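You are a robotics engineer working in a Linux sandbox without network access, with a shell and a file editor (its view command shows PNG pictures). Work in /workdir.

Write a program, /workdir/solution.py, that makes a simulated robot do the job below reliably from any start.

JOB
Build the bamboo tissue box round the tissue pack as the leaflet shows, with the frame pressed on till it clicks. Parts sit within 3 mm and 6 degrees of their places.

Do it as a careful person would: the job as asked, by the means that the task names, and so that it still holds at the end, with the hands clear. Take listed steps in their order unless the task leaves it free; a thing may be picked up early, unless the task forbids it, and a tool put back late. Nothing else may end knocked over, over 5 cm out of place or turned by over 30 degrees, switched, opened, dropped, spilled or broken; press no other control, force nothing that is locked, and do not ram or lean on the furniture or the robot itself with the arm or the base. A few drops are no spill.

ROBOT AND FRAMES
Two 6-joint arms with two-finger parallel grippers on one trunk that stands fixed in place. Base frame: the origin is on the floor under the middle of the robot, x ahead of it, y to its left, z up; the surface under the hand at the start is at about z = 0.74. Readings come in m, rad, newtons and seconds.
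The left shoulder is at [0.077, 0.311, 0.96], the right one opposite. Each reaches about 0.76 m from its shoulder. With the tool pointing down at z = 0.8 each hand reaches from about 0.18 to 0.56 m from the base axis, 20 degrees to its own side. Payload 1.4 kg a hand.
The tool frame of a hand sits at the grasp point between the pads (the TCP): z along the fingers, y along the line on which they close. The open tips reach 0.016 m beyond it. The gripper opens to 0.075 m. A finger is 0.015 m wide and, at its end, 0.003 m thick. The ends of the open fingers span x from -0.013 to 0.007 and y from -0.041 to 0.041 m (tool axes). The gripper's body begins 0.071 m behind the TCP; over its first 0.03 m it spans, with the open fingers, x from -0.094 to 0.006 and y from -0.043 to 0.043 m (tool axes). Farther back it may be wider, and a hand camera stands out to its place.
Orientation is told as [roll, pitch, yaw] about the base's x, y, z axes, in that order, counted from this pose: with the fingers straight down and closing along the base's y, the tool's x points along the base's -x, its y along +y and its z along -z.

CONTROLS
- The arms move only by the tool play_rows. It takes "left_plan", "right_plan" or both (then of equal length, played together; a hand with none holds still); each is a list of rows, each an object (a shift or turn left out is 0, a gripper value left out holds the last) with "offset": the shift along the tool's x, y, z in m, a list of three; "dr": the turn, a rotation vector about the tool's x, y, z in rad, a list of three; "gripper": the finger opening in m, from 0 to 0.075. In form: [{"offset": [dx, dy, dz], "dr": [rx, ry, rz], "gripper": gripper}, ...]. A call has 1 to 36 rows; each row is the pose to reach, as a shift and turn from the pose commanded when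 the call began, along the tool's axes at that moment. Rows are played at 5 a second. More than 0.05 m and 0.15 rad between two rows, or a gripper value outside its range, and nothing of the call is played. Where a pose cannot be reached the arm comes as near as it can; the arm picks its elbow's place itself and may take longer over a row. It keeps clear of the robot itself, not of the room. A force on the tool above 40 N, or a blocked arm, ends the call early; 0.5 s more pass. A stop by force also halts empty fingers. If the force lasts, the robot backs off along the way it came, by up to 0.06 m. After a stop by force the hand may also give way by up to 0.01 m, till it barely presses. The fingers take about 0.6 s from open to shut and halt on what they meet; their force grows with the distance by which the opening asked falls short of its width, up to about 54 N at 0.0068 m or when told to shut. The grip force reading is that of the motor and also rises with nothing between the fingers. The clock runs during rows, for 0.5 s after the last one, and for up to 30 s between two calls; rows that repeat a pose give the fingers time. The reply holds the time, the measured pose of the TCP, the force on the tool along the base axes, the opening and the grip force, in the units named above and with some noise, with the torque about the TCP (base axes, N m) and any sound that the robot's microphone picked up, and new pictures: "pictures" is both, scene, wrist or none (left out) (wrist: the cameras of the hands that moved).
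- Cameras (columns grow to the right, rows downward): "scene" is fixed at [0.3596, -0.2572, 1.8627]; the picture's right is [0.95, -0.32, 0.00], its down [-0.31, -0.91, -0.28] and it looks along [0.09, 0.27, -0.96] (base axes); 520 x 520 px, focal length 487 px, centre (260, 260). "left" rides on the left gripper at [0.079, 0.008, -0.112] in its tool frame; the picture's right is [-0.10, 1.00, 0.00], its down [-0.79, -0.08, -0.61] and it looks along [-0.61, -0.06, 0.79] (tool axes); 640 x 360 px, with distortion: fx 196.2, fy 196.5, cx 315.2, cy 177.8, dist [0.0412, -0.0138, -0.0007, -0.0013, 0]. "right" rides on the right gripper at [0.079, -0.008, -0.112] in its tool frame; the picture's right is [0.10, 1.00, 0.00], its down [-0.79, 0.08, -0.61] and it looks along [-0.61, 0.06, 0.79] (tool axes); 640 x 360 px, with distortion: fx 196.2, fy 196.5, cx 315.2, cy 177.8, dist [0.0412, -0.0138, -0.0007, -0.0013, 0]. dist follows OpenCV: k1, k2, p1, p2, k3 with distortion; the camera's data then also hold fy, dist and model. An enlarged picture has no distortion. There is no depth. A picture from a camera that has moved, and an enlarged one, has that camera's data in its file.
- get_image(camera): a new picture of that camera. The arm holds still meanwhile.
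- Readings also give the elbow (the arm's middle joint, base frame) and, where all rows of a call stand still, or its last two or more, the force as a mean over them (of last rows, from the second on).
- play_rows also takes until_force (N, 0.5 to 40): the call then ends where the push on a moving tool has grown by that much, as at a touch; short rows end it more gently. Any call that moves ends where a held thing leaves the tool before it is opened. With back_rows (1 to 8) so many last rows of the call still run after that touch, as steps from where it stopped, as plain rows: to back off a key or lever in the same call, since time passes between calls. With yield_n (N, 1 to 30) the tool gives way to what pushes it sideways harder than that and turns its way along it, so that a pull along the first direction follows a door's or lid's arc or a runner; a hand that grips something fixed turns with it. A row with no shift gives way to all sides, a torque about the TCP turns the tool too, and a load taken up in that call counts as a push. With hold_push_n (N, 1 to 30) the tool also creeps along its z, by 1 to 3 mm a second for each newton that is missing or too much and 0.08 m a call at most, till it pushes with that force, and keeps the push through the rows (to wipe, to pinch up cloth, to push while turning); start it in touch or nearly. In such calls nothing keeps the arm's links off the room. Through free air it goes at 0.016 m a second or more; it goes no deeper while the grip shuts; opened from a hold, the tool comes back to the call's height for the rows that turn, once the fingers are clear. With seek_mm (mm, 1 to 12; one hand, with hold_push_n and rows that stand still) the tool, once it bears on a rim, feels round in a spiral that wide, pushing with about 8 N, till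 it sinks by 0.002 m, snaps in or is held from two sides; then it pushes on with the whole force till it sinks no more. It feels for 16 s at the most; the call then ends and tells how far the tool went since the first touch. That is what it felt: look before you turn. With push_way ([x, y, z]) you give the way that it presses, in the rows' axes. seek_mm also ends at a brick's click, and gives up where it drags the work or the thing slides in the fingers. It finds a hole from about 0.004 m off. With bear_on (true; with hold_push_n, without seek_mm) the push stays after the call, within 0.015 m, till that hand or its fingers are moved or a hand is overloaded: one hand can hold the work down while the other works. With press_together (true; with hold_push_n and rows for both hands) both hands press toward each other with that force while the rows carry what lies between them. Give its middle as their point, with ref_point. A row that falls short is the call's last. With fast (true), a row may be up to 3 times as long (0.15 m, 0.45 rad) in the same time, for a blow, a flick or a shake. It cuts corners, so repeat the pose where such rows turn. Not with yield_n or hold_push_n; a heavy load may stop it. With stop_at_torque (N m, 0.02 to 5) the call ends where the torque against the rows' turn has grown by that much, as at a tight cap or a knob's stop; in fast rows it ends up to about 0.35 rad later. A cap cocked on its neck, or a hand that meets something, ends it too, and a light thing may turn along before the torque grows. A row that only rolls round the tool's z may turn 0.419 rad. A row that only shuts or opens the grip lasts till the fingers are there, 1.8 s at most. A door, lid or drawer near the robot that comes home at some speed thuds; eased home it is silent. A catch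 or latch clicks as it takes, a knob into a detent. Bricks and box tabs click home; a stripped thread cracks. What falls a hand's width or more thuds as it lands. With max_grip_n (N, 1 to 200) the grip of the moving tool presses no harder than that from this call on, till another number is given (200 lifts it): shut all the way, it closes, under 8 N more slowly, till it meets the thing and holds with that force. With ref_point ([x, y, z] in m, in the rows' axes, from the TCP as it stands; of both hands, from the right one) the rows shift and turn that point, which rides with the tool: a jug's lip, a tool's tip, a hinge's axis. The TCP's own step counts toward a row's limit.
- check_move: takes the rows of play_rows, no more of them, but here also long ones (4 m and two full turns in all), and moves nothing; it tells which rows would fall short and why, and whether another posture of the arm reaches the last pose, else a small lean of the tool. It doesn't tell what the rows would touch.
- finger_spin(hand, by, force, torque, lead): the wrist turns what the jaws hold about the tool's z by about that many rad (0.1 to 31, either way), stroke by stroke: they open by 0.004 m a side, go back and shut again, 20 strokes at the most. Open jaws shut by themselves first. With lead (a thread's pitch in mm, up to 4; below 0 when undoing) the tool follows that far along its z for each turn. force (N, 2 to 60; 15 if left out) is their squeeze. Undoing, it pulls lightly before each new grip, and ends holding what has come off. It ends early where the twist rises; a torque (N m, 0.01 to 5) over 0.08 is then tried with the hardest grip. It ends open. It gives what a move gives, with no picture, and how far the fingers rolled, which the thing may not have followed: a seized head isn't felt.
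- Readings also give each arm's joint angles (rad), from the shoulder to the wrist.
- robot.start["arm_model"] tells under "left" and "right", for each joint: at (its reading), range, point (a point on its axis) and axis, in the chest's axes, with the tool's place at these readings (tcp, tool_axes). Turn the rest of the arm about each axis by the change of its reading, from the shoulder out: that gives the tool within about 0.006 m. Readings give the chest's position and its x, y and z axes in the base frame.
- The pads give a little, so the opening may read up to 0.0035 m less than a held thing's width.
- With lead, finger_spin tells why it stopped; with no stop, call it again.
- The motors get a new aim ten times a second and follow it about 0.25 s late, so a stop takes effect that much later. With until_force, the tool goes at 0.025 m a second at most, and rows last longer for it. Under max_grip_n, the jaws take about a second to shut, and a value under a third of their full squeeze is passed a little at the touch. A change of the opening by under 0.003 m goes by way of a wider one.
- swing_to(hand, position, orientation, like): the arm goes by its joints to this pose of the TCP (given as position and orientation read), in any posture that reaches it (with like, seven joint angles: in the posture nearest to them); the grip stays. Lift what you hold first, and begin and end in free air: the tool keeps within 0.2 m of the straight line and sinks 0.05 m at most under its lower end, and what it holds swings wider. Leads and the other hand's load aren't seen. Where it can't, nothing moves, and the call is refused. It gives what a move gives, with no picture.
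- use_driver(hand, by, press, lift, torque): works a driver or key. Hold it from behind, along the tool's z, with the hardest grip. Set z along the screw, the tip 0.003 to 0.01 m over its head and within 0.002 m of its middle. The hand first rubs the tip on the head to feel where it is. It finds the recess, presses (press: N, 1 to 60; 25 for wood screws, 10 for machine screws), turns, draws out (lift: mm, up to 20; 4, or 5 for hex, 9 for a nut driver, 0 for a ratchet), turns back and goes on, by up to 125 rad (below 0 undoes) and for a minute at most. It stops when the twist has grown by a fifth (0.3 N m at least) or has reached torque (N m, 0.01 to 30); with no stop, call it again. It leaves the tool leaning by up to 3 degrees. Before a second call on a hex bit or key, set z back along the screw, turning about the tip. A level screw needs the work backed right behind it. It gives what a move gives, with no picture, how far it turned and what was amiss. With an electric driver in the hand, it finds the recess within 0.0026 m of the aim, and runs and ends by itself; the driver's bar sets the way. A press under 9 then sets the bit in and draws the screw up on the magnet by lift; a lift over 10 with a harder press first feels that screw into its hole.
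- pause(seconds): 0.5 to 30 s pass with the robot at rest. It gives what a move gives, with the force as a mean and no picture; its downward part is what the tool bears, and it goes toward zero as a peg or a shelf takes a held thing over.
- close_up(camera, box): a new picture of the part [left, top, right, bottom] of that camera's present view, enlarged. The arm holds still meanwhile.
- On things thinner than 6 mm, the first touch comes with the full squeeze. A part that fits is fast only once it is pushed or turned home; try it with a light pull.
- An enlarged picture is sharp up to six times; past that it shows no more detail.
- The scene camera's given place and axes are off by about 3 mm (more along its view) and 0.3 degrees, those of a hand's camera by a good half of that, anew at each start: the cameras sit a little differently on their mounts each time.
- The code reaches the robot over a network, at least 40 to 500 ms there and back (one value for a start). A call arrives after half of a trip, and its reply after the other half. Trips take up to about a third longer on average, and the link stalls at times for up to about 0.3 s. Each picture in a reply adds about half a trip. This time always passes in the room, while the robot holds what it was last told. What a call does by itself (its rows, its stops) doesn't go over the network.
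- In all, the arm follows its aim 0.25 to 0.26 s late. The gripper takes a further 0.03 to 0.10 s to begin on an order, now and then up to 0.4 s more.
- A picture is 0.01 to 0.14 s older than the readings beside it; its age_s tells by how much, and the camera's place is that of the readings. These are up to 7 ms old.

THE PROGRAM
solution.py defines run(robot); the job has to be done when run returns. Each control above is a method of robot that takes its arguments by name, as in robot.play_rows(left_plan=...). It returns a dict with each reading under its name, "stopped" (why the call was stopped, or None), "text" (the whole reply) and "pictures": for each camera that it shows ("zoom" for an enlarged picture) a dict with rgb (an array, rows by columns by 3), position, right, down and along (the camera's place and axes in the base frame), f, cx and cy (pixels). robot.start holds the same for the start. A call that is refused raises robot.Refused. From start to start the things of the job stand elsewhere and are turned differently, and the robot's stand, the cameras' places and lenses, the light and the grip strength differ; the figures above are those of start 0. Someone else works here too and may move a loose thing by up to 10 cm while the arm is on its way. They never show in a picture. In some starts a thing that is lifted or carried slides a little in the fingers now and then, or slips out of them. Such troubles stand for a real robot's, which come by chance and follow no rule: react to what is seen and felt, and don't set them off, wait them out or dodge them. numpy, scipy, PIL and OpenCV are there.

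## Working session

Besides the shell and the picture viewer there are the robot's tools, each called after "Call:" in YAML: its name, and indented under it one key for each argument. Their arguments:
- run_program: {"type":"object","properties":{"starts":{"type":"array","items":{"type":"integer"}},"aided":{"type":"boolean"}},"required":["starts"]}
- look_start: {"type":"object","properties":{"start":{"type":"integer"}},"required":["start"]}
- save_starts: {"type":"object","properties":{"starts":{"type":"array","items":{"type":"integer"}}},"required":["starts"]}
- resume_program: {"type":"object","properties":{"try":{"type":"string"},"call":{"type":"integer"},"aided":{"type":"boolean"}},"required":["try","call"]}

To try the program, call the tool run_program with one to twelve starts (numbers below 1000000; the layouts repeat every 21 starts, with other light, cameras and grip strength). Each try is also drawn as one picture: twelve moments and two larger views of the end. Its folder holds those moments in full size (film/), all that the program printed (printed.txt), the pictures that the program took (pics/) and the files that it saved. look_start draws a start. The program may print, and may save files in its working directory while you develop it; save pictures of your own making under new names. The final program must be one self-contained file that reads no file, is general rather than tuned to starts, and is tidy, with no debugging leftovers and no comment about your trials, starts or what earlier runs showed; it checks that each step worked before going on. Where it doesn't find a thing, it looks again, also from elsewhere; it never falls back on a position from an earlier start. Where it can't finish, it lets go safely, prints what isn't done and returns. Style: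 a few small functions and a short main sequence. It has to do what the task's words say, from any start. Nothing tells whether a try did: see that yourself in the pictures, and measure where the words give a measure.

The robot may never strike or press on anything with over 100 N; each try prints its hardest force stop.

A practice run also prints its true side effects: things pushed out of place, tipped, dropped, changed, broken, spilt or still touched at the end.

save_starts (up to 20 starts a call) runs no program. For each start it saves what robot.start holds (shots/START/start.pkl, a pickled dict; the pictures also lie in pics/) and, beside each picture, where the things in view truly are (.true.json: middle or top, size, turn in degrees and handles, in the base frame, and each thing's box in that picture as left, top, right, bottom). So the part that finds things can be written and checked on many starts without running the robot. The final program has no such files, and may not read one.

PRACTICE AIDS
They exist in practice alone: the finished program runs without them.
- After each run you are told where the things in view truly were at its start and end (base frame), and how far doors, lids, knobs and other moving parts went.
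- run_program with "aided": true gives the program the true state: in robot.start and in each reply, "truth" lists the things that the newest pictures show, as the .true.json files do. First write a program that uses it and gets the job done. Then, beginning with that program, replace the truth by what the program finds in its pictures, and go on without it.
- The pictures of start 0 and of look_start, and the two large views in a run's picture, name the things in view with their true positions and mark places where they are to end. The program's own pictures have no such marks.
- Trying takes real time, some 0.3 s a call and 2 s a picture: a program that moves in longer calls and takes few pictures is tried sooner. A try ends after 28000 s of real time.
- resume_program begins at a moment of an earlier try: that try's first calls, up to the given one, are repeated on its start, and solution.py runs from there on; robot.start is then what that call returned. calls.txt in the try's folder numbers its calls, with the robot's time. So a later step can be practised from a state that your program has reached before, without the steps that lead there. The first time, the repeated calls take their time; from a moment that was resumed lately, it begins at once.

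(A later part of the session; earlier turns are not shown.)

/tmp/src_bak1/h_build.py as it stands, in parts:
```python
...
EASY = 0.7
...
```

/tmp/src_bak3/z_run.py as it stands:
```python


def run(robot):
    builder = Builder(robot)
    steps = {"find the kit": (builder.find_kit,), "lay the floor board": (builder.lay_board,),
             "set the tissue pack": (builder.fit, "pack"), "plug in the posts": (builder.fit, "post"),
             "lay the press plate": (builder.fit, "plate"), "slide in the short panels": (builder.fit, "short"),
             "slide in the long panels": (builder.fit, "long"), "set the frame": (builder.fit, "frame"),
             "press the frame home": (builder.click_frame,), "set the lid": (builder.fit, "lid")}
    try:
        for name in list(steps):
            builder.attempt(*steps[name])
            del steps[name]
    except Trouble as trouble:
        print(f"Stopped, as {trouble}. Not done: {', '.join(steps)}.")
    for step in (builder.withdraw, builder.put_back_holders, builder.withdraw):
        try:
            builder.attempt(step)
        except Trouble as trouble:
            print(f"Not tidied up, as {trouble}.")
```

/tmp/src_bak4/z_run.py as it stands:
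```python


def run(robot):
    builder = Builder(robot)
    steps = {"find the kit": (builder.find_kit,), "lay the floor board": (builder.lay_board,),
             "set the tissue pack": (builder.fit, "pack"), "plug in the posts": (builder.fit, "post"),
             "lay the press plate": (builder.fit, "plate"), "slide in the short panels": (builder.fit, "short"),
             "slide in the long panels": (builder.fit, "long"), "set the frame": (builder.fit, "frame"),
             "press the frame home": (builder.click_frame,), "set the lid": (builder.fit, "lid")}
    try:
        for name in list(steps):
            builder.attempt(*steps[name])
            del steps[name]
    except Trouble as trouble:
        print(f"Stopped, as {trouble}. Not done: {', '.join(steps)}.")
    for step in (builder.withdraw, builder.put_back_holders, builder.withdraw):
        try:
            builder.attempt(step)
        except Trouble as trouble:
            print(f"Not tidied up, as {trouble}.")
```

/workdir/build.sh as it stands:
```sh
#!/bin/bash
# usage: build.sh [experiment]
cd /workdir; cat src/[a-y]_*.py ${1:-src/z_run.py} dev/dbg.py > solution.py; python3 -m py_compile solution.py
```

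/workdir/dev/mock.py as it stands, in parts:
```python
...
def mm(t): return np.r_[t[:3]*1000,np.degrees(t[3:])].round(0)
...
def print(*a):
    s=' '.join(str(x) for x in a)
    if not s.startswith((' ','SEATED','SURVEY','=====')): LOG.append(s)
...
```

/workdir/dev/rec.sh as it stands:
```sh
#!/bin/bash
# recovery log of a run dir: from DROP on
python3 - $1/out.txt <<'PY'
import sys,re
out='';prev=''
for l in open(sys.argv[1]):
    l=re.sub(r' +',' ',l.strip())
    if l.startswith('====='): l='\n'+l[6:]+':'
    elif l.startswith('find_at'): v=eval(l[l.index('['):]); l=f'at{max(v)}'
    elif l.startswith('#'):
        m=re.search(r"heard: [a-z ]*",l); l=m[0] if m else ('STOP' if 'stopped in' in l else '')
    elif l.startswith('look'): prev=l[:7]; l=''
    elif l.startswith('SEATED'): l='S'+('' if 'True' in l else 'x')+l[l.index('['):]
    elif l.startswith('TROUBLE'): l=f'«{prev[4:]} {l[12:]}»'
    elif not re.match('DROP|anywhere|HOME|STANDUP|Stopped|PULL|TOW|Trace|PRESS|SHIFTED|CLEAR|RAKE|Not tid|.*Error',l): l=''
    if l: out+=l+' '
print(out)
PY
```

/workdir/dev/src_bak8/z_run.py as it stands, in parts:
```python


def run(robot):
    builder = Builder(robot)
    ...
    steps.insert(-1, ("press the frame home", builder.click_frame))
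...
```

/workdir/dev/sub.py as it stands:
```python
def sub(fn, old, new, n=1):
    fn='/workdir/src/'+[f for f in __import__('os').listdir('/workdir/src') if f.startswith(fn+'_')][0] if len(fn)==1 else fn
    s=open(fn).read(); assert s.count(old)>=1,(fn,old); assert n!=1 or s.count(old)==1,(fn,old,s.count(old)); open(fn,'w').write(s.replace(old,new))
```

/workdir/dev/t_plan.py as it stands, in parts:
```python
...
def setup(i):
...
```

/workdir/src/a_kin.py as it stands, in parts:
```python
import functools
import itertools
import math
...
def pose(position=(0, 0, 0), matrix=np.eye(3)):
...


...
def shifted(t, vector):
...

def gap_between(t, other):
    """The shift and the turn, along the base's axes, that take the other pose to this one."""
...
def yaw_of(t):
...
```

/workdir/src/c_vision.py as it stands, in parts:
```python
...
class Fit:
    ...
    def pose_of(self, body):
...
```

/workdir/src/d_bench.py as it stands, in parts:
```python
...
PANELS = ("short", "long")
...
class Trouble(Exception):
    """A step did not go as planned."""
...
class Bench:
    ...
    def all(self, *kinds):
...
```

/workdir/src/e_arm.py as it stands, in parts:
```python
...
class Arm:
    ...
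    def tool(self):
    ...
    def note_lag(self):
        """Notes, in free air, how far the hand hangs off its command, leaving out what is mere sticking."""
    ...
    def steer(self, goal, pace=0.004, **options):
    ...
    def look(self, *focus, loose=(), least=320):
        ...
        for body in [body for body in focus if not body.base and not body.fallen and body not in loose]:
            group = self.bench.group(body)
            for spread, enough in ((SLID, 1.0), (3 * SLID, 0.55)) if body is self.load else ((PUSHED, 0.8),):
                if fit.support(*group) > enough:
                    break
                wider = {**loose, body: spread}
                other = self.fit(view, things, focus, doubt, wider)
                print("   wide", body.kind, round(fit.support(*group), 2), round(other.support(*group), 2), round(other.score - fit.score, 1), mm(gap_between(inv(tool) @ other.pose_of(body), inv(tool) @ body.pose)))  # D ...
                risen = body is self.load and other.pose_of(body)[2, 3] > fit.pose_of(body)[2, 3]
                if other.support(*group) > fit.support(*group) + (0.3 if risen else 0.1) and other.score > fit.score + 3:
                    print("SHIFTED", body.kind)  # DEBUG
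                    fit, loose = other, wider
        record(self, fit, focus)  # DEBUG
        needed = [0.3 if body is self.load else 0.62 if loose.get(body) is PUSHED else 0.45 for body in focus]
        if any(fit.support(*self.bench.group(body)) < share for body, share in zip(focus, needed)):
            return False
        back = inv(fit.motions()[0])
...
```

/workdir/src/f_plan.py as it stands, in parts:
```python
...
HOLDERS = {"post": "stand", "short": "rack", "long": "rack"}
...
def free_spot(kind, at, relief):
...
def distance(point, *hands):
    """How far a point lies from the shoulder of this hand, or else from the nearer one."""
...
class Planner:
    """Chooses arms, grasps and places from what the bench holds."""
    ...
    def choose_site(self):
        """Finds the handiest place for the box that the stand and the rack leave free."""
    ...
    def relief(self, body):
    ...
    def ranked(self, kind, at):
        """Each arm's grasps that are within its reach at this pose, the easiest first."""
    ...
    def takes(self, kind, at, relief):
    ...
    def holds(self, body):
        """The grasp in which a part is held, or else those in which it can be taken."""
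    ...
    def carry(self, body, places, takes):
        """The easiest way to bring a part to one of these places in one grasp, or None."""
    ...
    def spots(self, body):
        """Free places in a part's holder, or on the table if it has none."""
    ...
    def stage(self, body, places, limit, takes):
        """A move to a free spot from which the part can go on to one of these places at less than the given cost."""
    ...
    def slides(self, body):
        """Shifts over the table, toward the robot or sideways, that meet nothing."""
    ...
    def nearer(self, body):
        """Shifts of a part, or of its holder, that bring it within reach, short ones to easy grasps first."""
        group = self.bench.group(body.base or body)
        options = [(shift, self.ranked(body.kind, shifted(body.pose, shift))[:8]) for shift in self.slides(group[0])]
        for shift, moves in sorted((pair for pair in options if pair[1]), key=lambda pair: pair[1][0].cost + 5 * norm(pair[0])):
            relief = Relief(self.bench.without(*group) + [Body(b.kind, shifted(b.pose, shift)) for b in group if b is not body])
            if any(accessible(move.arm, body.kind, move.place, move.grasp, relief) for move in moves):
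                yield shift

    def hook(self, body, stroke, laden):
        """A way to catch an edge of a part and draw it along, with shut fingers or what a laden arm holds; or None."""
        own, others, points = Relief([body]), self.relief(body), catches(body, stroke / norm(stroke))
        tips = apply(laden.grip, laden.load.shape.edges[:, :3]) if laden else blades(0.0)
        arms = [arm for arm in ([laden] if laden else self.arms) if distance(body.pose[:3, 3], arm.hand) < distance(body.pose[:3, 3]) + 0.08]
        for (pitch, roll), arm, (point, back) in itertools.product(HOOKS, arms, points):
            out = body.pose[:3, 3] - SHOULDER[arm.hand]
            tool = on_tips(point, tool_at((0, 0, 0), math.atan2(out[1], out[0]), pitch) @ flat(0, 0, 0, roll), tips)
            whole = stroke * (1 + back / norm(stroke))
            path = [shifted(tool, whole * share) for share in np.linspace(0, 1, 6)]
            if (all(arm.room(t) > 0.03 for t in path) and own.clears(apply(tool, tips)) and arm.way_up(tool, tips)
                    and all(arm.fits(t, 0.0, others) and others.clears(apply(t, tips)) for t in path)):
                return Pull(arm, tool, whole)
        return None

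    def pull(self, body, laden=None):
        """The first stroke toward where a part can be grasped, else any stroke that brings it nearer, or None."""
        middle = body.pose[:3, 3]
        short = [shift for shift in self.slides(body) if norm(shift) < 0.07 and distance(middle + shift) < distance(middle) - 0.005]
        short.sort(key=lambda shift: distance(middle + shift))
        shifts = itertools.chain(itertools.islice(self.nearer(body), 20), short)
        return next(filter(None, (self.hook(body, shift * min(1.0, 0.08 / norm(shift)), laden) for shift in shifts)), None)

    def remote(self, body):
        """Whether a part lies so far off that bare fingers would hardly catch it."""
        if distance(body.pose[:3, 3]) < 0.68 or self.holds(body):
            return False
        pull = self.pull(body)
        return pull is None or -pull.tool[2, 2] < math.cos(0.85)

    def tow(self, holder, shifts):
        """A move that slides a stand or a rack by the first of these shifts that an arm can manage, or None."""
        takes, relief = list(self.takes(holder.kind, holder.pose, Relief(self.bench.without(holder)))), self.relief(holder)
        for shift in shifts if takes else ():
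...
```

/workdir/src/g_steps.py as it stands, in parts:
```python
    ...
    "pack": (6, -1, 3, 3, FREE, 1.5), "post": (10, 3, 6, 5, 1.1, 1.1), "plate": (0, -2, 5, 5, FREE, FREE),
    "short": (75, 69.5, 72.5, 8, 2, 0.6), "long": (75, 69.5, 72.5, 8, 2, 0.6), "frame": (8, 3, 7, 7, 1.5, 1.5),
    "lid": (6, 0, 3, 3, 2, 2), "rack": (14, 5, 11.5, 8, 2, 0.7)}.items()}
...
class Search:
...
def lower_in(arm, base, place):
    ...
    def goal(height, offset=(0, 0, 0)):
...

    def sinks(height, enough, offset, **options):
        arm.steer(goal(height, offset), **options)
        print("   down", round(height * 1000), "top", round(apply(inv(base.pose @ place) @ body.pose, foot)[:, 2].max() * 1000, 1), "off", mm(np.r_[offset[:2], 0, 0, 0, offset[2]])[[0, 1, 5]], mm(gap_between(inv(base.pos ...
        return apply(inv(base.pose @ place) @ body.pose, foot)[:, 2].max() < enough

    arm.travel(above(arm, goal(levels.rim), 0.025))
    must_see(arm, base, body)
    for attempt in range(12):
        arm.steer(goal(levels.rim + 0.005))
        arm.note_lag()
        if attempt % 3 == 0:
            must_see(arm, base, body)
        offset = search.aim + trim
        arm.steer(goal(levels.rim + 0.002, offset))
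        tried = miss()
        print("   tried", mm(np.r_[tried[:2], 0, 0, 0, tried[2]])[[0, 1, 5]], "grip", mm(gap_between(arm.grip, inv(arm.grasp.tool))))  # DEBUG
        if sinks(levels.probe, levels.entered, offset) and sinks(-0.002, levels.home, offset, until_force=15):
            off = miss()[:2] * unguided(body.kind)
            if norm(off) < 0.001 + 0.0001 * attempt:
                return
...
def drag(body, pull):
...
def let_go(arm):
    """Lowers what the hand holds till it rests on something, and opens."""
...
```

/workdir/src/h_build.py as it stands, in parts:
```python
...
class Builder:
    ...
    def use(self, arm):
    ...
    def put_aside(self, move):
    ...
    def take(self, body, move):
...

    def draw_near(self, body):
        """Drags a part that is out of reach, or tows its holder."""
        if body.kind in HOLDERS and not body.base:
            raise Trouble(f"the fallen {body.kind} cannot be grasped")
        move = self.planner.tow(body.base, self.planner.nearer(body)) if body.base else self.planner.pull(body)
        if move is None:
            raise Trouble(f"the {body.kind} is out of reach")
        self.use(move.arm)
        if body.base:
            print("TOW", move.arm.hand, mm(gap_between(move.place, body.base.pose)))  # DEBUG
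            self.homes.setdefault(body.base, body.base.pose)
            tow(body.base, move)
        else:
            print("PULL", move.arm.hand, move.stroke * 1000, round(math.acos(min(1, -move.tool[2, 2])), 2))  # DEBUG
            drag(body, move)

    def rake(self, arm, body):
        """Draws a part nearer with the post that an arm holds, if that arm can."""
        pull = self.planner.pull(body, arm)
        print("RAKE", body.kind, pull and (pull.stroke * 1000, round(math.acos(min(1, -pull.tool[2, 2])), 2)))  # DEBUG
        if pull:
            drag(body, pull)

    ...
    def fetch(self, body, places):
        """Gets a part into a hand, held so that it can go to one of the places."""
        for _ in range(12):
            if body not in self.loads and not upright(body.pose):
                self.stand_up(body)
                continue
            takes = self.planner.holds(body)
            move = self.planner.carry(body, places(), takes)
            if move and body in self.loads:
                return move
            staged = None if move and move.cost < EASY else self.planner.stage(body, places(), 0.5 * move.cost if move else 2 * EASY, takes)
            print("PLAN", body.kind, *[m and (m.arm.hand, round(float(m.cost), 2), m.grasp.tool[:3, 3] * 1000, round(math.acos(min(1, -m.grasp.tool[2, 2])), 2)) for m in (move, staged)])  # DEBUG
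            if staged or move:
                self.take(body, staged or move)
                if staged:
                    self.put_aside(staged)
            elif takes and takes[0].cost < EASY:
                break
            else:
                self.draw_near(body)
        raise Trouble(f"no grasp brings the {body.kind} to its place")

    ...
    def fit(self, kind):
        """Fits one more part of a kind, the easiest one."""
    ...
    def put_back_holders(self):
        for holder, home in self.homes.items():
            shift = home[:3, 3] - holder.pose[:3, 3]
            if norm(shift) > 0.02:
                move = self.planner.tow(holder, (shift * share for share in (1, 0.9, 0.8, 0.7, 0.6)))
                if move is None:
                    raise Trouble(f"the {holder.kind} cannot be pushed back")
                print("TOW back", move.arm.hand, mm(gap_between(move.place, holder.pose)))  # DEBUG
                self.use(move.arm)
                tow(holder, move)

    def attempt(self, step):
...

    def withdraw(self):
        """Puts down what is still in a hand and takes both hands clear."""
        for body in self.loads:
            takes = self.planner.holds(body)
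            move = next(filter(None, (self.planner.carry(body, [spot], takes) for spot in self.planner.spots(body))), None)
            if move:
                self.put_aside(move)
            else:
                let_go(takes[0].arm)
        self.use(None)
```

```bash
cd /workdir && cp -r src dev/src_bak9 && cat > /tmp/e1.py <<'E'
exec(open('dev/sub.py').read())
sub('e','''risen = body is self.load and other.pose_of(body)[2, 3] > fit.pose_of(body)[2, 3]''',
 '''risen = body is self.load and body.kind not in PANELS and other.pose_of(body)[2, 3] > fit.pose_of(body)[2, 3]''')
sub('g','''"short": (75, 69.5, 72.5, 8, 2, 0.6), "long": (75, 69.5, 72.5, 8, 2, 0.6)''','''"short": (75, 69.5, 72.5, 25, 2, 0.6), "long": (75, 69.5, 72.5, 25, 2, 0.6)''')
sub('g','''    for attempt in range(12):
        arm.steer(goal(levels.rim + 0.005))
        arm.note_lag()
        if attempt % 3 == 0:
''','''    for attempt in range(7 if body.kind in PANELS else 12):
        if arm.steer(goal(levels.rim + 0.005)) or gap_between(arm.tool, goal(levels.rim))[2] > 0.011:
            raise Trouble(f"the {body.kind} meets something above its seat")
        arm.note_lag()
        if attempt % 3 == 0 or body.kind in PANELS:
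''')
sub('f','''    def hook(self, body, stroke, laden):''','''    def handier(self, body, places):
        """Shifts of a part's holder after which the part is easily carried to one of these places."""
        for shift in itertools.islice(self.nearer(body), 40):
            move = self.carry(body, places, self.ranked(body.kind, shifted(body.pose, shift))[:8])
            if move and move.cost < 0.7 * EASY:
                yield shift

    def hook(self, body, stroke, laden):''')
s=open('src/h_build.py').read()
a=s.index('    def draw_near'); b=s.index('    def rake')
s=s[:a]+'''    def slide(self, holder, shifts):
        """Tows a stand or a rack by the first of these shifts that an arm can manage; tells whether there was one."""
        move = self.planner.tow(holder, shifts)
        if move:
            print("TOW", holder.kind, move.arm.hand, mm(gap_between(move.place, holder.pose))[:2])  # DEBUG
            self.homes.setdefault(holder, holder.pose)
            self.use(move.arm)
            tow(holder, move)
        return move is not None

    def draw_near(self, body):
        """Drags a part that is out of reach, or tows its holder."""
        if body.base and self.slide(body.base, self.planner.nearer(body)):
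            return
        pull = None if body.kind in HOLDERS else self.planner.pull(body)
        if pull is None:
            raise Trouble(f"no hand can get at the {body.kind}")
        print("PULL", pull.arm.hand, pull.stroke * 1000, round(math.acos(min(1, -pull.tool[2, 2])), 2))  # DEBUG
        self.use(pull.arm)
        drag(body, pull)

'''+s[b:]
open('src/h_build.py','w').write(s)
sub('h','''            if move and body in self.loads:
                return move
            staged = None if move and move.cost < EASY else self.planner.stage(body, places(), 0.5 * move.cost if move else 2 * EASY, takes)
''','''            if move and body in self.loads:
                return move
            easy, racked = move and move.cost < EASY, body.base and body.kind in PANELS
            if racked and not easy and self.slide(body.base, self.planner.handier(body, places())):
                continue
            staged = None if easy or move and racked else self.planner.stage(body, places(), 0.5 * move.cost if move else 2 * EASY, takes)
''')
sub('h','''            if norm(shift) > 0.02:
                move = self.planner.tow(holder, (shift * share for share in (1, 0.9, 0.8, 0.7, 0.6)))
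                if move is None:
                    raise Trouble(f"the {holder.kind} cannot be pushed back")
                print("TOW back", move.arm.hand, mm(gap_between(move.place, holder.pose)))  # DEBUG
                self.use(move.arm)
                tow(holder, move)
''','''            if norm(shift) > 0.02 and not self.slide(holder, (shift * share for share in (1, 0.9, 0.8, 0.7, 0.6))):
                raise Trouble(f"the {holder.kind} cannot be pushed back")
''')
E
python3 /tmp/e1.py && export OMP_NUM_THREADS=1 OPENBLAS_NUM_THREADS=1 && (python3 dev/mock.py 0 1 2 3 4 5 6 7 8 9 10 > /tmp/m1.txt & python3 dev/mock.py 11 12 13 14 15 16 17 18 19 20 > /tmp/m2.txt; wait; cat /tmp/m1.txt /tmp/m2.txt | sed 's/post ([^|]*| //g; s/post-[^|]*| //g' | cut -c1-420)
```

```text
## 0 robot 762s cpu 40s: pack-- | PULL left [-99.   0.   0.] 1.02 | pack (L1.03, 0.8) (L0.9, 0.95) | RAKE lid- | RAKE lid- | RAKE lid- | RAKE lid- | lid-- | PULL right [-47.    -81.406   0.   ] 0.92 | lid (R1.67, 0.8) (R1.67, 0.8)
## 1 robot 879s cpu 15s: board (L0.91, 0.8) (L0.86, 0.8) | pack-- | PULL right [-95.627  25.623   0.   ] 1.02 | pack-- | PULL right [-94.   0.   0.] 0.6 | pack- (R1.09, 0.4) | plate (L1.29, 0.8) (L1.11, 0.8) | lid (L1.14, 0.8) (L1.14, 0.8)
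## 2 robot 798s cpu 16s: pack (R1.11, 0.95) (R0.73, 0.8) | RAKE lid (0.8) | plate-- | PULL left [-47.     81.406   0.   ] 0.75 | plate-- | PULL left [-66.468  66.468   0.   ] 0.55 | plate-- | PULL left [-65.683  17.6     0.   ] 0.3 | lid (L1.14, 0.8) (L1.14, 0.8)
## 3 robot 769s cpu 13s: pack-- | PULL left [-94.   0.   0.] 0.75 | RAKE lid (0.6) | long (R0.5, 0.7)- | TOW rack right [-58.  16.] | TOW rack right [ 58. -16.]
## 4 robot 828s cpu 11s: plate-- | PULL left [-95.627  25.623   0.   ] 1.02 | plate (L1.29, 0.8) (L1.29, 0.8) | TOW rack right [-60.   0.] | TOW rack right [-60.   0.] | lid (L0.99, 0.7) (L0.99, 0.7) | TOW rack right [120.  -0.]
## 5 robot 816s cpu 10s: pack (L1.41, 0.8) (L1.19, 0.95) | TOW rack right [-60.   0.] | TOW rack right [-45.   0.] | TOW rack right [-29.  -8.] | lid (L0.99, 0.7) (L0.99, 0.7) | TOW rack right [134.   8.]
## 6 robot 694s cpu 7s: pack- (R1.24, 0.95) | lid (R0.5, 0.7)-
## 7 robot 889s cpu 78s: pack-- | PULL right [-90.797 -24.329   0.   ] 0.75 | pack (R0.61, 0.4)- | RAKE lid (0.92) | plate-- | PULL left [-90.797 -24.329   0.   ] 0.8 | plate-- | PULL left [-88.   0.   0.] 0.55 | plate (L0.63, 0.2)- | TOW rack right [-45.   0.] | frame-- | PULL right [-90.797 -24.329   0.   ] 0.8 | frame (R0.69, 0.7)- | lid-- | PULL left [-99.   0.   0.] 0.8 | TOW rack right [45. -0.]
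## 8 robot 788s cpu 44s: CLEAR plate [ 0.38 -0.2 ] | board-- | PULL left [-66.468  66.468   0.   ] 0.8 | board (L0.96, 0.8) (L0.9, 0.95) | long (R0.68, 0.55)- | lid-- | PULL right [-52.326 -52.326   0.   ] 0.8 | lid (R0.67, 0.8)-
## 9 robot 176s cpu 5s: pack-- | PULL left [-37.     64.086   0.   ] 0.8 | pack-- | TROUBLE no hand can get at the pack | pack-- | TROUBLE no hand can get at the pack | pack-- | TROUBLE no hand can get at the pack | pack-- | TROUBLE no hand can get at the pack | Stopped, as no hand can get at the pack. Not done: fit the pack, fit post 1 of 4, fit post 2 of 4, fit post 3 of 4, fit post 4 of 4, fit the plate, fit short
## 10 robot 748s cpu 8s: pack-- | PULL left [-65.683  17.6     0.   ] 0.55 | plate (L0.64, 0.8)- | TOW rack right [-58. -16.] | lid (L0.52, 0.2)- | TOW rack right [58. 16.]
## 11 robot 760s cpu 11s: plate-- | PULL left [-90.797 -24.329   0.   ] 0.75 | plate (L0.52, 0.2)- | TOW rack right [-52. -30.] | TOW rack right [-29.  -8.] | TOW rack right [81. 38.]
## 12 robot 751s cpu 7s: TOW rack right [-60.   0.] | lid (R0.95, 0.8) (R1.14, 0.8) | TOW rack right [60. -0.]
## 13 robot 798s cpu 30s: plate-- | PULL left [-81.406  47.      0.   ] 0.8 | plate-- | PULL left [-62.225  62.225   0.   ] 0.55 | plate (L0.75, 0.2) (L0.99, 0.55) | lid (L1.14, 0.8) (L1.14, 0.8)
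## 14 robot 794s cpu 10s: TOW rack right [-58. -16.] | long (L0.64, 0.8)- | TOW rack right [-87. -23.] | lid (L0.99, 0.7) (L0.99, 0.7) | TOW rack right [145.  39.]
## 15 robot 809s cpu 11s: CLEAR plate [0.42 0.2 ] | pack- (R1.11, 0.95) | RAKE lid (0.8) | lid (L1.27, 0.8) (L1.27, 0.8)
## 16 robot 814s cpu 11s: RAKE lid (0.8) | plate (L0.72, 0.8) (L0.72, 0.8) | TOW rack right [-42. -42.] | lid (L1.14, 0.8) (L1.14, 0.8) | TOW rack right [42. 42.]
## 17 robot 728s cpu 7s: board (L0.88, 0.8) (L1.2, 0.8) | lid (L1.14, 0.8) (L1.14, 0.8)
## 18 robot 756s cpu 7s: plate (L0.66, 0.8)- | TOW rack right [-26. -15.] | lid (L0.99, 0.7) (L0.99, 0.7) | TOW rack right [26. 15.]
## 19 robot 762s cpu 8s: board (L0.57, 0.7)- | TOW rack right [-15. -26.] | TOW rack right [-43. -12.] | lid (L0.8, 0.55) (L0.8, 0.55) | TOW rack right [58. 38.]Traceback (most recent call last):
  File "/workdir/dev/mock.py", line 58, in <module>
    LOG.clear(); t=time.time(); m=Mock(LAYOUT)
                                  ~~~~^^^^^^^^
  File "/workdir/dev/mock.py", line 14, in __init__
    s.start=pickle.load(open(f'shots/{i}/start.pkl','rb')); s.T={h:read_pose(s.start,h) for h in SIDE}; s.g={h:.075 for h in SIDE}; s.t=0; s.width=0; s.lowest=9
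                        ~~~~^^^^^^^^^^^^^^^^^^^^^^^^^^^^^
FileNotFoundError: [Errno 2] No such file or directory: 'shots/20/start.pkl'
```

```bash
cd /workdir && export OMP_NUM_THREADS=1 OPENBLAS_NUM_THREADS=1 && cat dev/t_plan.py | head -40; cat dev/lib.py | head -30; ls shots | tr '\n' ' '; dev/rec.sh runs/030_start114 | cut -c1-300 | head -4; sed -n '/^class Relief/,/^class [A-Q]/p' src/d_bench.py | head -60
```

```text
exec(open('dev/lib.py').read())
class R: start=pickle.load(open('shots/0/start.pkl','rb'))
def setup(i):
    b=Bench(); T=truebodies(truth(i),180)
    for k in LOOSE:
        t=[x for x in T if x.kind==k]
        if not t and k=='rack':
            L=[x for x in T if x.kind in('short','long')]; c=np.mean([x.pose[:3,3] for x in L],0); t=[Body('rack',flat(c[0],c[1],TABLE,yaw_of(L[0].pose)))]
        g=as_packed(k,t[0].pose); b.bodies+=g
        for x in g[1:]:
            m=min((y for y in T if y.kind==x.kind),key=lambda y:np.linalg.norm(y.pose[:2,3]-x.pose[:2,3]))
            assert np.linalg.norm(m.pose[:2,3]-x.pose[:2,3])<.003
            x.pose=pose(x.pose[:3,3],m.pose[:3,:3])
    return b,[Arm(R,b,h) for h in SIDE]
def desc(m): 
    if m is None: return 'NONE'
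    return f'{m.arm.hand[0].upper()}{m.cost:.2f}'
if __name__=='__main__':
  for i in map(int,sys.argv[1:]):
    t=time.time(); b,arms=setup(i); P=Planner(b,arms); s=f'{i:2d} '
    for k in('board','pack','post','plate','short','long','frame','lid'):
        for x in sorted(b.all(k),key=lambda x:x.pose[0,3]):
            m=next(P.takes(k,x.pose,P.relief(x)),None); s+=f'{k}:{desc(m)} '
            if m is None and not x.base:
                for n in range(6):
                    p=P.pull(x)
                    if p is None: s+='(NOPULL) '; break
                    s+=f'(pull {p.arm.hand[0]} {math.acos(-p.tool[2,2]):.2f} {np.linalg.norm(p.stroke)*1000:.0f}) '; x.pose=shifted(x.pose,p.stroke*(1-.008/np.linalg.norm(p.stroke)))
                    if next(P.takes(k,x.pose,P.relief(x)),None): break
            b.bodies.remove(x)
    print(s,f'{time.time()-t:.0f}s',flush=True)
import sys,json,pickle,glob,time,os
sys.path[:0]=['/workdir']
from util import *
for _f in sorted(glob.glob('/workdir/src/[a-y]_*.py')): exec(compile(open(_f).read(),_f,'exec'))
np.set_printoptions(precision=3,suppress=True,linewidth=170)
def loadpic(p):
    c=json.load(open(p.replace('.png','.json'))); c={k:(np.array(v) if isinstance(v,list) else v) for k,v in c.items()}
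    c['rgb']=np.array(Image.open(p).convert('RGB'))
    if 'dist' in c:
        K=np.array([[c['f'],0,c['cx']-.5],[0,c['fy'],c['cy']-.5],[0,0,1]]);K2=K.copy();K2[1,1]=c['f']
        c['rgb']=cv2.undistort(c['rgb'],K,c['dist'],None,K2)
    return c
def draw(fit,s=2,prior=False):
    im=cv2.resize(fit.view.rgb,None,fx=s,fy=s,interpolation=cv2.INTER_CUBIC)
    if len(fit.rest)==0: return im
    if prior:
        for p in fit.pixels(fit.amount*0): cv2.circle(im,tuple(((p+.5)*s-.5).round().astype(int)),1,(255,255,0),-1)
    for p,f in zip(fit.pixels(fit.amount),fit.found):
        cv2.circle(im,tuple((((p+.5)*s-.5)*16).round().astype(int)),14,(0,0,255) if f>.5 else (255,0,0),-1,cv2.LINE_AA,4)
    return im
KIND={'floor board':'board','grooved post':'post','short panel':'short','long panel':'long','tissue pack':'pack','press plate':'plate','slotted lid':'lid','box frame':'frame','post stand':'stand','panel rack':'rack'}
def truebodies(th,postyaw=0):
    o=[]
    for t in th:
        if t['name'] not in KIND: continue
        k=KIND[t['name']]; z=t['foot_top_z'][0]+(.01 if k=='post' else 0)
        o.append(Body(k,flat(*t['centre'][:2],z,math.radians(t['yaw']+(postyaw if k=='post' else 0)))))
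    return o
def truth(i): return json.load(open(f'/workdir/shots/{i}/pics/000_scene.true.json'))['things']
0 1 10 11 12 13 14 15 16 17 18 19 2 200 201 202 203 204 205 206 207 208 209 21 210 211 212 213 214 215 216 217 218 219 22 220 221 222 223 224 225 226 227 228 229 23 230 231 232 233 234 235 236 237 238 239 24 240 241 242 243 244 245 246 247 248 249 25 250 251 252 253 254 255 256 257 258 259 26 27 28 29 3 30 31 32 33 34 35 36 37 38 39 4 40 5 6 7 8 9 STOP STOP 
pack: PULL left [-37. 64.09 0. ] 0.8 PULL left [-34. -58.89 0. ] 0.75 PULL left [-19.15 71.48 0. ] 0.75 PULL left [-13.72 51.19 0. ] 0.55 «027 pack is not where it was» 
pack: PULL left [-51.19 13.72 0. ] 0.75 S[ 1. 1.2 0.3 0.1 -0.6 0.3] 
post: S[ 0.5 -0.3 -1. -0.3 0.5 -0.1] 
class Relief:
    """The heights of some bodies over the table's grid, with a narrow and with a wide margin round them."""

    def __init__(self, bodies):
        heights = np.full(GRID, TABLE, np.float32)
        for solid in sorted((solid for body in bodies for solid in body.solids()), key=lambda s: s[:, 2].max()):
            paint(heights, cells(solid), float(solid[:, 2].max()))
        self.narrow, self.wide = grown(heights, 0.002), grown(heights, 0.008) + 0.005

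    def clears(self, points, wide=False):
        rows, columns = cells(points).T
        return bool((points[:, 2] > (self.wide if wide else self.narrow)[rows, columns]).all())


class Overhead:
```

View /workdir/shots/9/pics/000_scene.png

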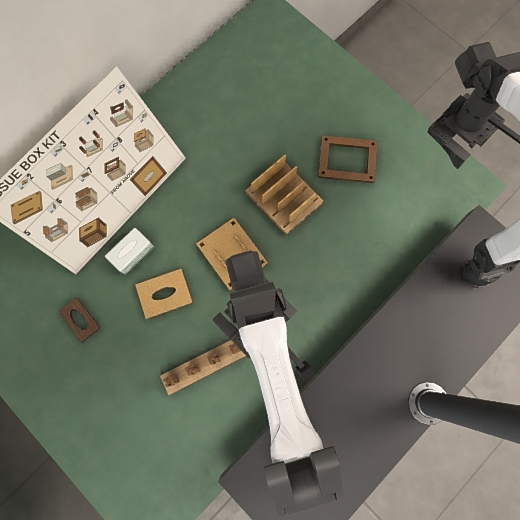

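```bash
cd /workdir && export OMP_NUM_THREADS=1 OPENBLAS_NUM_THREADS=1 && cat > /tmp/t9.py <<'E'
__name__='x'
exec(open('dev/t_plan.py').read())
b,arms=setup(9); P=Planner(b,arms); P.choose_site(); b.all('board')[0].pose=P.site
x=b.all('pack')[0]; print(x.pose[:2,3], math.degrees(yaw_of(x.pose)), [(y.kind,y.pose[:2,3]) for y in b.bodies if not y.base])
r=P.relief(x)
for dx in np.arange(0.03,-0.3,-0.015):
    s=''
    for dy in np.arange(0.24,-0.3,-0.015):
        at=shifted(x.pose,np.array([dx,dy,0]))
        if abs(dx)+abs(dy)<.001: s+='@'; continue
        if not free_spot('pack',at,r): s+='#'; continue
        m=next(P.takes('pack',at,r),None)
        s+='.' if m is None else str(min(9,int(m.cost*5)))
    print(f'{x.pose[0,3]+dx:.3f}',s)
E
python3 /tmp/t9.py; awk '/===== pack/{c=1} /===== post/{exit} c' runs/030_start114/out.txt | grep -v '^    #' | grep -v "still\|wide" | cut -c1-170
```

```text
[0.703 0.236] -89.0 [('frame', array([ 0.486, -0.352])), ('lid', array([0.566, 0.249])), ('stand', array([0.364, 0.294])), ('rack', array([ 0.532, -0.151])), ('board', array([0.3, 0. ])), ('plate', array([0.669, 0.443])), ('pack', array([0.703, 0.236]))]
0.733 #########............................
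0.718 #########............................
0.703 #########.......@....................
0.688 #########............................
0.673 #########............................
0.658 ###################..................
0.643 #####################.............###
0.628 #######################...........###
0.613 #########################.........###
0.598 #########################666667899###
0.583 #########################223345556###
0.568 0000000##################001112234###
0.553 0000000##################001112233###
0.538 0000000#################0000111222###
0.523 0000000#################0000001111###
0.508 00000000###############00000000000###
0.493 0000000000#############00000000000###
0.478 000000000000##########000000000000###
0.463 00000000000000#######0000000000000###
0.448 00##########0000000000000000000000###
0.433 00#############0000000000000000#00###
0.418 0#################000000000##########
===== pack
PLAN pack None None
PULL left [-37.    64.09   0.  ] 0.8
  look016 l tool [ 1.4  1.1 -1.1  0.3  0.7 -0. ] | pack 0.97/67 [ 0.3 -0.1  0.   0.   0.  -0.1]
  look017 l tool [-0.7  1.   0.   0.2  0.1 -0.2] | pack 0.97/75 [-1.1  0.2  0.  -0.  -0.  -0.2]
   at [ 0.  -0.6 -0.1 -0.1 -0.1 -0. ] pack 0
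  look018 l tool [ 1.7 -1.1  1.   0.2  0.2  0.2] | pack 0.97/65 [24.9  0.9  0.  -0.  -0.  -8.9]
PLAN pack None None
PULL left [-34.   -58.89   0.  ] 0.75
  look019 l tool [-0.6 -1.1 -1.7 -0.2 -0.1  0.1] | pack 0.94/72 [-0.3  0.6  0.  -0.  -0.   0. ]
  look020 l tool [ 0.2  0.8  0.7 -0.3 -0.2  0. ] | pack 0.96/91 [-0.2 -0.5  0.   0.  -0.  -0.1]
   at [-0.6  0.3 -2.5 -0.1  0.2 -0.1] pack 0
  look021 l tool [ 0.9  1.6 -1.8  0.3 -0.  -0. ] | pack 0.67/68 [17.2 -0.8 -0.  -0.  -0.  15.3]
PLAN pack None None
PULL left [-19.15  71.48   0.  ] 0.75
  look022 l tool [-1.9  1.4  1.1  0.1  0.   0.3] | pack 0.96/66 [ 1.3 -1.   0.   0.   0.  -0.8]
  look023 l tool [-0.9 -0.   0.9 -0.2 -0.2  0. ] | pack 0.92/86 [ 0.7  0.  -0.   0.   0.   0.1]
   at [-0.3  1.1  1.5 -0.2 -0.2  0.1] pack 0
  look024 l tool [ 1.1 -2.2 -0.4 -0.   0.1 -0.4] | pack 0.90/75 [ 9.8  2.3  0.  -0.   0.  -7.7]
PLAN pack None None
PULL left [-13.72  51.19   0.  ] 0.55
  look025 l tool [ 0.3  1.3 -0.9  0.2  0.1  0.2] | pack 0.97/74 [-0.2 -0.5  0.   0.   0.  -0.3]
  look026 l tool [ 0.1 -0.5  0.9 -0.  -0.2 -0. ] | pack 0.94/91 [ 0.   0.2 -0.   0.   0.  -0.1]
   at [-1.5 -0.4  0.1  0.1  0.   0.1] pack 0
  look027 l tool [-0.6 -1.1  0.8 -0.3  0.3 -0.1] | pack 0.38/57 [16.  -0.6  0.  -0.  -0.   2.8]
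TROUBLE the pack is not where it was
search pack [0.81] [0.98]
SURVEY missing [] []
===== pack
PLAN pack None None
PULL left [-51.19  13.72   0.  ] 0.75
  look028 l tool [-0.3 -0.7 -0.5 -0.3 -0.  -0.1] | pack 0.97/64 [ 0.5  1.3  0.   0.  -0.   0.3]
  look029 l tool [ 0.1 -0.   1.4 -0.1 -0.1 -0.1] | pack 0.98/87 [-0.1 -0.1 -0.   0.  -0.   0. ]
   at [ 0.8  0.1  0.3 -0.1  0.  -0.1] pack 0
  look030 l tool [ 0.1 -0.8 -0.7  0.1  0.2  0.1] | pack 0.94/76 [ -3.1   6.3   0.    0.   -0.  -13. ]
PLAN pack ('left', 0.68, array([ 3.5 ,  0.  , 38.32]), 0.4) None
  look031 l tool [-0.3  1.2 -0.6  0.  -0.2  0.1] | pack 0.98/89 [ 0.5  0.1 -0.   0.   0.   0.2]
  look032 l tool [-0.1 -2.  -0.5  0.2 -0.1 -0.2] | pack 0.92/115 [ 0.   0.3 -0.  -0.   0.   0.2]
   at [-0.8  0.2 -0.4 -0.   0.5  0.1] pack 0
  look033 l tool [ 0.1 -0.7  1.6  0.  -0.1  0.1] | pack 0.90/74 [ 0.1  0.1  0.6 -0.1 -0.  -0.1]
  look034 l tool [-0.2  0.9 -1.6  0.1 -0.4  0. ] | board 0.98/92 [ 0.5 -0.5  0.   0.   0.   0.2] | pack 0.97/72 [-0.   0.   0.3  0.2 -0.1 -0.1]
  look035 l tool [-0.1  0.   0.  -0.  -0.  -0. ] | board 0.98/94 [-0.1  0.1 -0.  -0.  -0.  -0. ] | pack 0.97/71 [-0.   0.   0.3  0.2 -0.1 -0.1]
   tried [ 0.9 -0.3  0. ] grip [ 0.3  0.   0.5 -0.1 -0.1  0.1]
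   down -1 top 0.5 off [0. 0. 0.] [ 0.6  0.2  0.3  0.2 -0.2  0.1] [-1.4  1.9  2.4]
   down -2 top 0.3 off [0. 0. 0.] [ 1.3 -0.3  0.2  0.  -0.1  0.2] [0.7 0.8 4. ]
   tried [-0.2  0.7  0.1] grip [ 0.3  0.   0.5 -0.1 -0.1  0.1]
   down -1 top 0.2 off [-0.9  0.   0. ] [0.1 0.7 0.2 0.  0.  0.2] [-0.3  0.7  2. ]
   down -2 top 0.2 off [-0.9  0.   0. ] [-0.6  0.6  0.1  0.   0.1  0.1] [-1.   0.9  4.6]
  look036 l tool [-0.8  0.2 -0.7 -0.3 -0.2 -0. ] | board 0.98/126 [ 0.1 -0.  -0.  -0.  -0.  -0.1] | pack 0.98/112 [-0.1  1.5  0.3  0.5 -0.4  0.2]
SEATED pack True [ 1.   1.2  0.3  0.1 -0.6  0.3]
```

```bash
cd /workdir && export OMP_NUM_THREADS=1 OPENBLAS_NUM_THREADS=1 && cat > /tmp/e2.py <<'E'
s=open('src/f_plan.py').read()
a=s.index('    def pull(self'); b=s.index('    def remote')
s=s[:a]+'''    def pull(self, body, laden=None):
        """The stroke that takes a part farthest along a free way to where it is easily grasped, or None."""
        relief = self.relief(body)
        grid = np.array(list(itertools.product(np.arange(-0.3, 0.05, 0.02), np.arange(-0.22, 0.23, 0.02), [0])))
        grid = grid[[free_spot(body.kind, shifted(body.pose, shift), relief) for shift in grid]]
        takes = (next(self.takes(body.kind, shifted(body.pose, shift), relief), None) for shift in grid)
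        costs, steps = np.array([take.cost if take else math.inf for take in takes]), norm(grid - grid[:, None], axis=2)
        for _ in range(25):
            costs = np.where(steps < 0.03, costs + 5 * steps, math.inf).min(axis=1, initial=math.inf)

        def left(shift):
            hops = norm(grid - shift, axis=1)
            return (costs + 5 * hops)[hops < 0.025].min(initial=10 + 5 * distance(body.pose[:3, 3] + shift))

        strokes = [shift for shift in self.slides(body) if norm(shift) < 0.08 and left(shift) < left(np.zeros(3)) - 0.04]
        return next(filter(None, (self.hook(body, stroke, laden) for stroke in sorted(strokes, key=left))), None)

'''+s[b:]
s=s.replace('''        """Shifts of a part, or of its holder, that bring it within reach, short ones to easy grasps first."""
        group = self.bench.group(body.base or body)
        options = [(shift, self.ranked(body.kind, shifted(body.pose, shift))[:8]) for shift in self.slides(group[0])]''','''        """Shifts of a part's holder that bring the part within reach, short ones to easy grasps first."""
        group = self.bench.group(body.base)
        options = [(shift, self.ranked(body.kind, shifted(body.pose, shift))[:8]) for shift in self.slides(body.base)]''')
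open('src/f_plan.py','w').write(s)
E
python3 /tmp/e2.py; cat > dev/mockall.sh <<'E'
export OMP_NUM_THREADS=1 OPENBLAS_NUM_THREADS=1; cd /workdir
python3 dev/mock.py 0 1 2 3 4 5 6 7 8 > /tmp/m1.txt & python3 dev/mock.py 9 10 11 12 13 14 15 16 17 18 19 209 > /tmp/m2.txt; wait; cat /tmp/m1.txt /tmp/m2.txt | sed 's/post ([^|]*| //g; s/post-[^|]*| //g; s/TOW rack right \[[^]]*\]/T/g; s/\.[0-9][0-9][0-9]//g; s/  */ /g' | cut -c1-360
E
bash dev/mockall.sh
```

```text
## 0 robot 762s cpu 42s: pack-- | PULL left [-94. 0. 0.] 1.02 | pack (L1.15, 0.8) (L0.94, 0.95) | RAKE lid- | RAKE lid- | RAKE lid- | RAKE lid- | lid-- | PULL right [-81 47. 0. ] 1.02 | lid (R1.45, 0.8) (R1.45, 0.8)
## 1 robot 880s cpu 15s: board (L0.91, 0.8) (L0.86, 0.8) | pack-- | PULL right [-90 24 0. ] 1.02 | pack-- | PULL right [-90 -24 0. ] 0.8 | pack (R0.78, 0.55) (R0.71, 0.7) | plate (L1.29, 0.8) (L1.11, 0.8) | lid (L1.14, 0.8) (L1.14, 0.8)
## 2 robot 798s cpu 22s: pack (R1.11, 0.95) (R0.73, 0.8) | RAKE lid (0.8) | plate-- | PULL left [-44.5 77 0. ] 0.75 | plate-- | PULL left [-58.69 58.69 0. ] 0.55 | plate-- | PULL left [-68. 0. 0.] 0.55 | lid (L1.64, 0.8) (L1.64, 0.8)
## 3 robot 769s cpu 12s: pack-- | PULL left [-77 -44.5 0. ] 0.75 | RAKE lid (0.6) | long (R0.5, 0.7)- | T | T
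## 4 robot 814s cpu 11s: plate-- | PULL left [-81 47. 0. ] 0.8 | plate-- | PULL left [-83. 0. 0.] 0.55 | T | T | lid (L0.99, 0.7) (L0.99, 0.7) | T
## 5 robot 816s cpu 9s: pack (L1.41, 0.8) (L1.19, 0.95) | T | T | T | lid (L0.99, 0.7) (L0.99, 0.7) | T
## 6 robot 694s cpu 6s: pack- (R1.24, 0.95) | lid (R0.5, 0.7)-
## 7 robot 944s cpu 61s: pack-- | PULL right [-85 -23 0. ] 0.75 | pack (R0.84, 0.4) (R0.84, 0.4) | RAKE lid (0.92) | plate-- | PULL left [-89. 0. 0.] 0.8 | plate-- | PULL left [-83. 0. 0.] 0.75 | plate-- | PULL left [-65 17.6 0. ] 0.3 | T | frame-- | PULL right [-89. 0. 0.] 0.8 | frame (R0.69, 0.7)- | lid-- | PULL right [-85 23 0. ] 1.02 | T
## 8 robot 788s cpu 34s: CLEAR plate [ 0.38 -0.2 ] | board-- | PULL left [-62 62 0. ] 0.8 | board (L1.08, 0.8) (L0.9, 0.95) | long (R0.68, 0.55)- | lid-- | PULL right [-44.5 -77 0. ] 0.8 | lid (R0.69, 0.8)-
## 9 robot 808s cpu 17s: pack-- | PULL left [-21 -80 0. ] 0.75 | pack-- | PULL left [-68 -39.5 0. ] 0.8 | pack-- | PULL left [-15.27 -56.99 0. ] 0.55 | pack-- | PULL left [-85 23 0. ] 0.75 | plate (L0.64, 0.8)- | T | T
## 10 robot 749s cpu 9s: pack-- | PULL left [-74. 0. 0.] 0.55 | plate (L0.64, 0.8)- | T | lid (L0.52, 0.2)- | T
## 11 robot 760s cpu 10s: plate-- | PULL left [-85 -23 0. ] 0.75 | plate (L0.65, 0.2)- | T | T | T
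## 12 robot 751s cpu 7s: T | lid (R0.95, 0.8) (R1.14, 0.8) | T
## 13 robot 767s cpu 34s: plate-- | PULL left [-77 44.5 0. ] 0.8 | plate-- | PULL left [-77 44.5 0. ] 0.75 | plate (L0.57, 0.2)- | lid (L1.14, 0.8) (L1.14, 0.8)
## 14 robot 794s cpu 9s: T | long (L0.64, 0.8)- | T | lid (L0.99, 0.7) (L0.99, 0.7) | T
## 15 robot 809s cpu 11s: CLEAR plate [0.42 0.2 ] | pack- (R1.11, 0.95) | RAKE lid (0.8) | lid (L1.14, 0.8) (L1.14, 0.8)
## 16 robot 815s cpu 11s: RAKE lid (0.8) | plate (L0.72, 0.8) (L0.72, 0.8) | T | lid (L1.14, 0.8) (L1.14, 0.8) | T
## 17 robot 728s cpu 6s: board (L0.88, 0.8) (L1.2, 0.8) | lid (L1.14, 0.8) (L1.14, 0.8)
## 18 robot 756s cpu 6s: plate (L0.66, 0.8)- | T | lid (L0.99, 0.7) (L0.99, 0.7) | T
## 19 robot 762s cpu 7s: board (L0.57, 0.7)- | T | T | lid (L0.8, 0.55) (L0.8, 0.55) | T
## 209 robot 827s cpu 11s: pack- (R1.88, 0.95) | RAKE lid (0.8) | T | lid (L1.14, 0.8) (L1.14, 0.8) | T
```

```bash
cd /workdir && cat > /tmp/e3.py <<'E'
exec(open('dev/sub.py').read())
sub('f','''if norm(shift) < 0.08 and left(shift) < left(np.zeros(3)) - 0.04]
        return next(filter(None, (self.hook(body, stroke, laden) for stroke in sorted(strokes, key=left))), None)
''','''if norm(shift) < 0.095 and left(shift) < left(np.zeros(3)) - 0.04]
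        pulls = ((stroke, self.hook(body, stroke, laden)) for stroke in sorted(strokes, key=left))
        pulls = itertools.islice(((left(stroke) + 4 * pull.tool[2, 2], pull) for stroke, pull in pulls if pull), 5)
        return min(pulls, key=lambda pair: pair[0], default=(0, None))[1]
''')
sub('f','"""The stroke that takes a part farthest along a free way to where it is easily grasped, or None."""','"""A stroke that takes a part well along a free way to where it is easily grasped, with the hand upright if it can be."""')
sub('h','''        for holder, home in self.homes.items():
''','''        for holder, home in 3 * list(self.homes.items()):
''')
s=open('src/h_build.py').read()
a=s.index('    def withdraw')
s=s[:a]+'''    def withdraw(self):
        """Puts down what is still in a hand and takes both hands clear."""
        for body in self.loads:
            takes = self.planner.holds(body)
            move = next(filter(None, (self.planner.carry(body, [spot], takes) for spot in self.planner.spots(body))), None)
            with contextlib.suppress(Trouble):
                if move:
                    self.put_aside(move)
            if body in self.loads:
                let_go(takes[0].arm)
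        self.use(None)
'''
open('src/h_build.py','w').write(s)
sub('a','import functools\n','import contextlib\nimport functools\n')
E
python3 /tmp/e3.py; head -20 src/a_kin.py; bash dev/mockall.sh | grep "PULL\|RAKE\|TROUB\|Trace"
```

```text
import contextlib
import functools
import itertools
import math
from collections import namedtuple

import cv2
import numpy as np
from numpy.linalg import inv, norm
from scipy.spatial import ConvexHull
from scipy.spatial.transform import Rotation

# ---------------------------------------------------------------- poses

X, Y, Z = np.eye(3)
DOWN = np.diag([-1.0, 1.0, -1.0])


def rot(vector):
    return cv2.Rodrigues(np.asarray(vector, float))[0]
## 0 robot 770s cpu 40s: pack-- | PULL left [-105 -28 0. ] 0.92 | pack (L0.92, 0.8) (L0.9, 0.95) | RAKE lid- | RAKE lid- | RAKE lid- | RAKE lid- | lid-- | PULL right [-104. 0. 0.] 0.92 | lid (R0.99, 0.7) (R0.99, 0.7)
## 1 robot 847s cpu 19s: board (L0.91, 0.8) (L0.86, 0.8) | pack-- | PULL right [-105 28 0. ] 1.02 | pack-- | PULL right [-100 -26 0. ] 0.6 | plate (L1.29, 0.8) (L1.11, 0.8) | lid (L1.14, 0.8) (L1.14, 0.8)
## 2 robot 800s cpu 23s: pack (R1.11, 0.95) (R0.73, 0.8) | RAKE lid (0.8) | plate-- | PULL left [-52. 90 0. ] 0.75 | plate-- | PULL left [-69 69 0. ] 0.55 | plate-- | PULL left [-68. 0. 0.] 0.3 | lid (L1.14, 0.8) (L1.14, 0.8)
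## 3 robot 769s cpu 13s: pack-- | PULL left [-104. 0. 0.] 0.75 | RAKE lid (0.6) | long (R0.5, 0.7)- | T | T
## 4 robot 823s cpu 10s: plate-- | PULL left [-104. 0. 0.] 0.8 | plate (L0.84, 0.8) (L0.8, 0.4) | T | T | lid (L0.99, 0.7) (L0.99, 0.7) | T
## 7 robot 892s cpu 61s: pack-- | PULL right [-100 -26 0. ] 0.75 | RAKE lid (0.92) | plate-- | PULL left [-104. 0. 0.] 0.8 | plate-- | PULL left [-94 -25 0. ] 0.55 | T | frame-- | PULL right [-100 26 0. ] 0.8 | frame (R0.69, 0.7)- | lid-- | PULL left [-104. 0. 0.] 0.8 | T
## 8 robot 786s cpu 42s: CLEAR plate [ 0.38 -0.2 ] | board-- | PULL left [-73 73 0. ] 0.8 | board (L0.77, 0.8) (L0.77, 0.8) | long (R0.68, 0.55)- | lid-- | PULL right [-52. -90 0. ] 0.8 | lid (R0.64, 0.8)-
## 9 robot 788s cpu 13s: pack-- | PULL left [-25 -94 0. ] 0.75 | pack-- | PULL left [-94 -54.5 0. ] 0.8 | pack-- | PULL left [-83. 0. 0.] 0.55 | plate (L0.64, 0.8)- | T | T
## 10 robot 749s cpu 7s: pack-- | PULL left [-74. 0. 0.] 0.55 | plate (L0.64, 0.8)- | T | lid (L0.52, 0.2)- | T
## 11 robot 760s cpu 9s: plate-- | PULL left [-100 -26 0. ] 0.75 | T | T | T
## 13 robot 768s cpu 38s: plate-- | PULL left [-100 26 0. ] 0.8 | plate-- | PULL left [-49. 84.87 0. ] 0.55 | plate (L0.57, 0.2)- | lid (L1.14, 0.8) (L1.14, 0.8)
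## 15 robot 809s cpu 12s: CLEAR plate [0.42 0.2 ] | pack- (R1.11, 0.95) | RAKE lid (0.8) | lid (L1.14, 0.8) (L1.14, 0.8)
## 16 robot 814s cpu 12s: RAKE lid (0.8) | plate (L0.72, 0.8) (L0.72, 0.8) | T | lid (L1.01, 0.7) (L1.01, 0.7) | T
## 209 robot 827s cpu 13s: pack- (R1.88, 0.95) | RAKE lid (0.8) | T | lid (L0.99, 0.7) (L0.99, 0.7) | T
```

```bash
cd /workdir && ./build.sh
```

```text
(no output)
```

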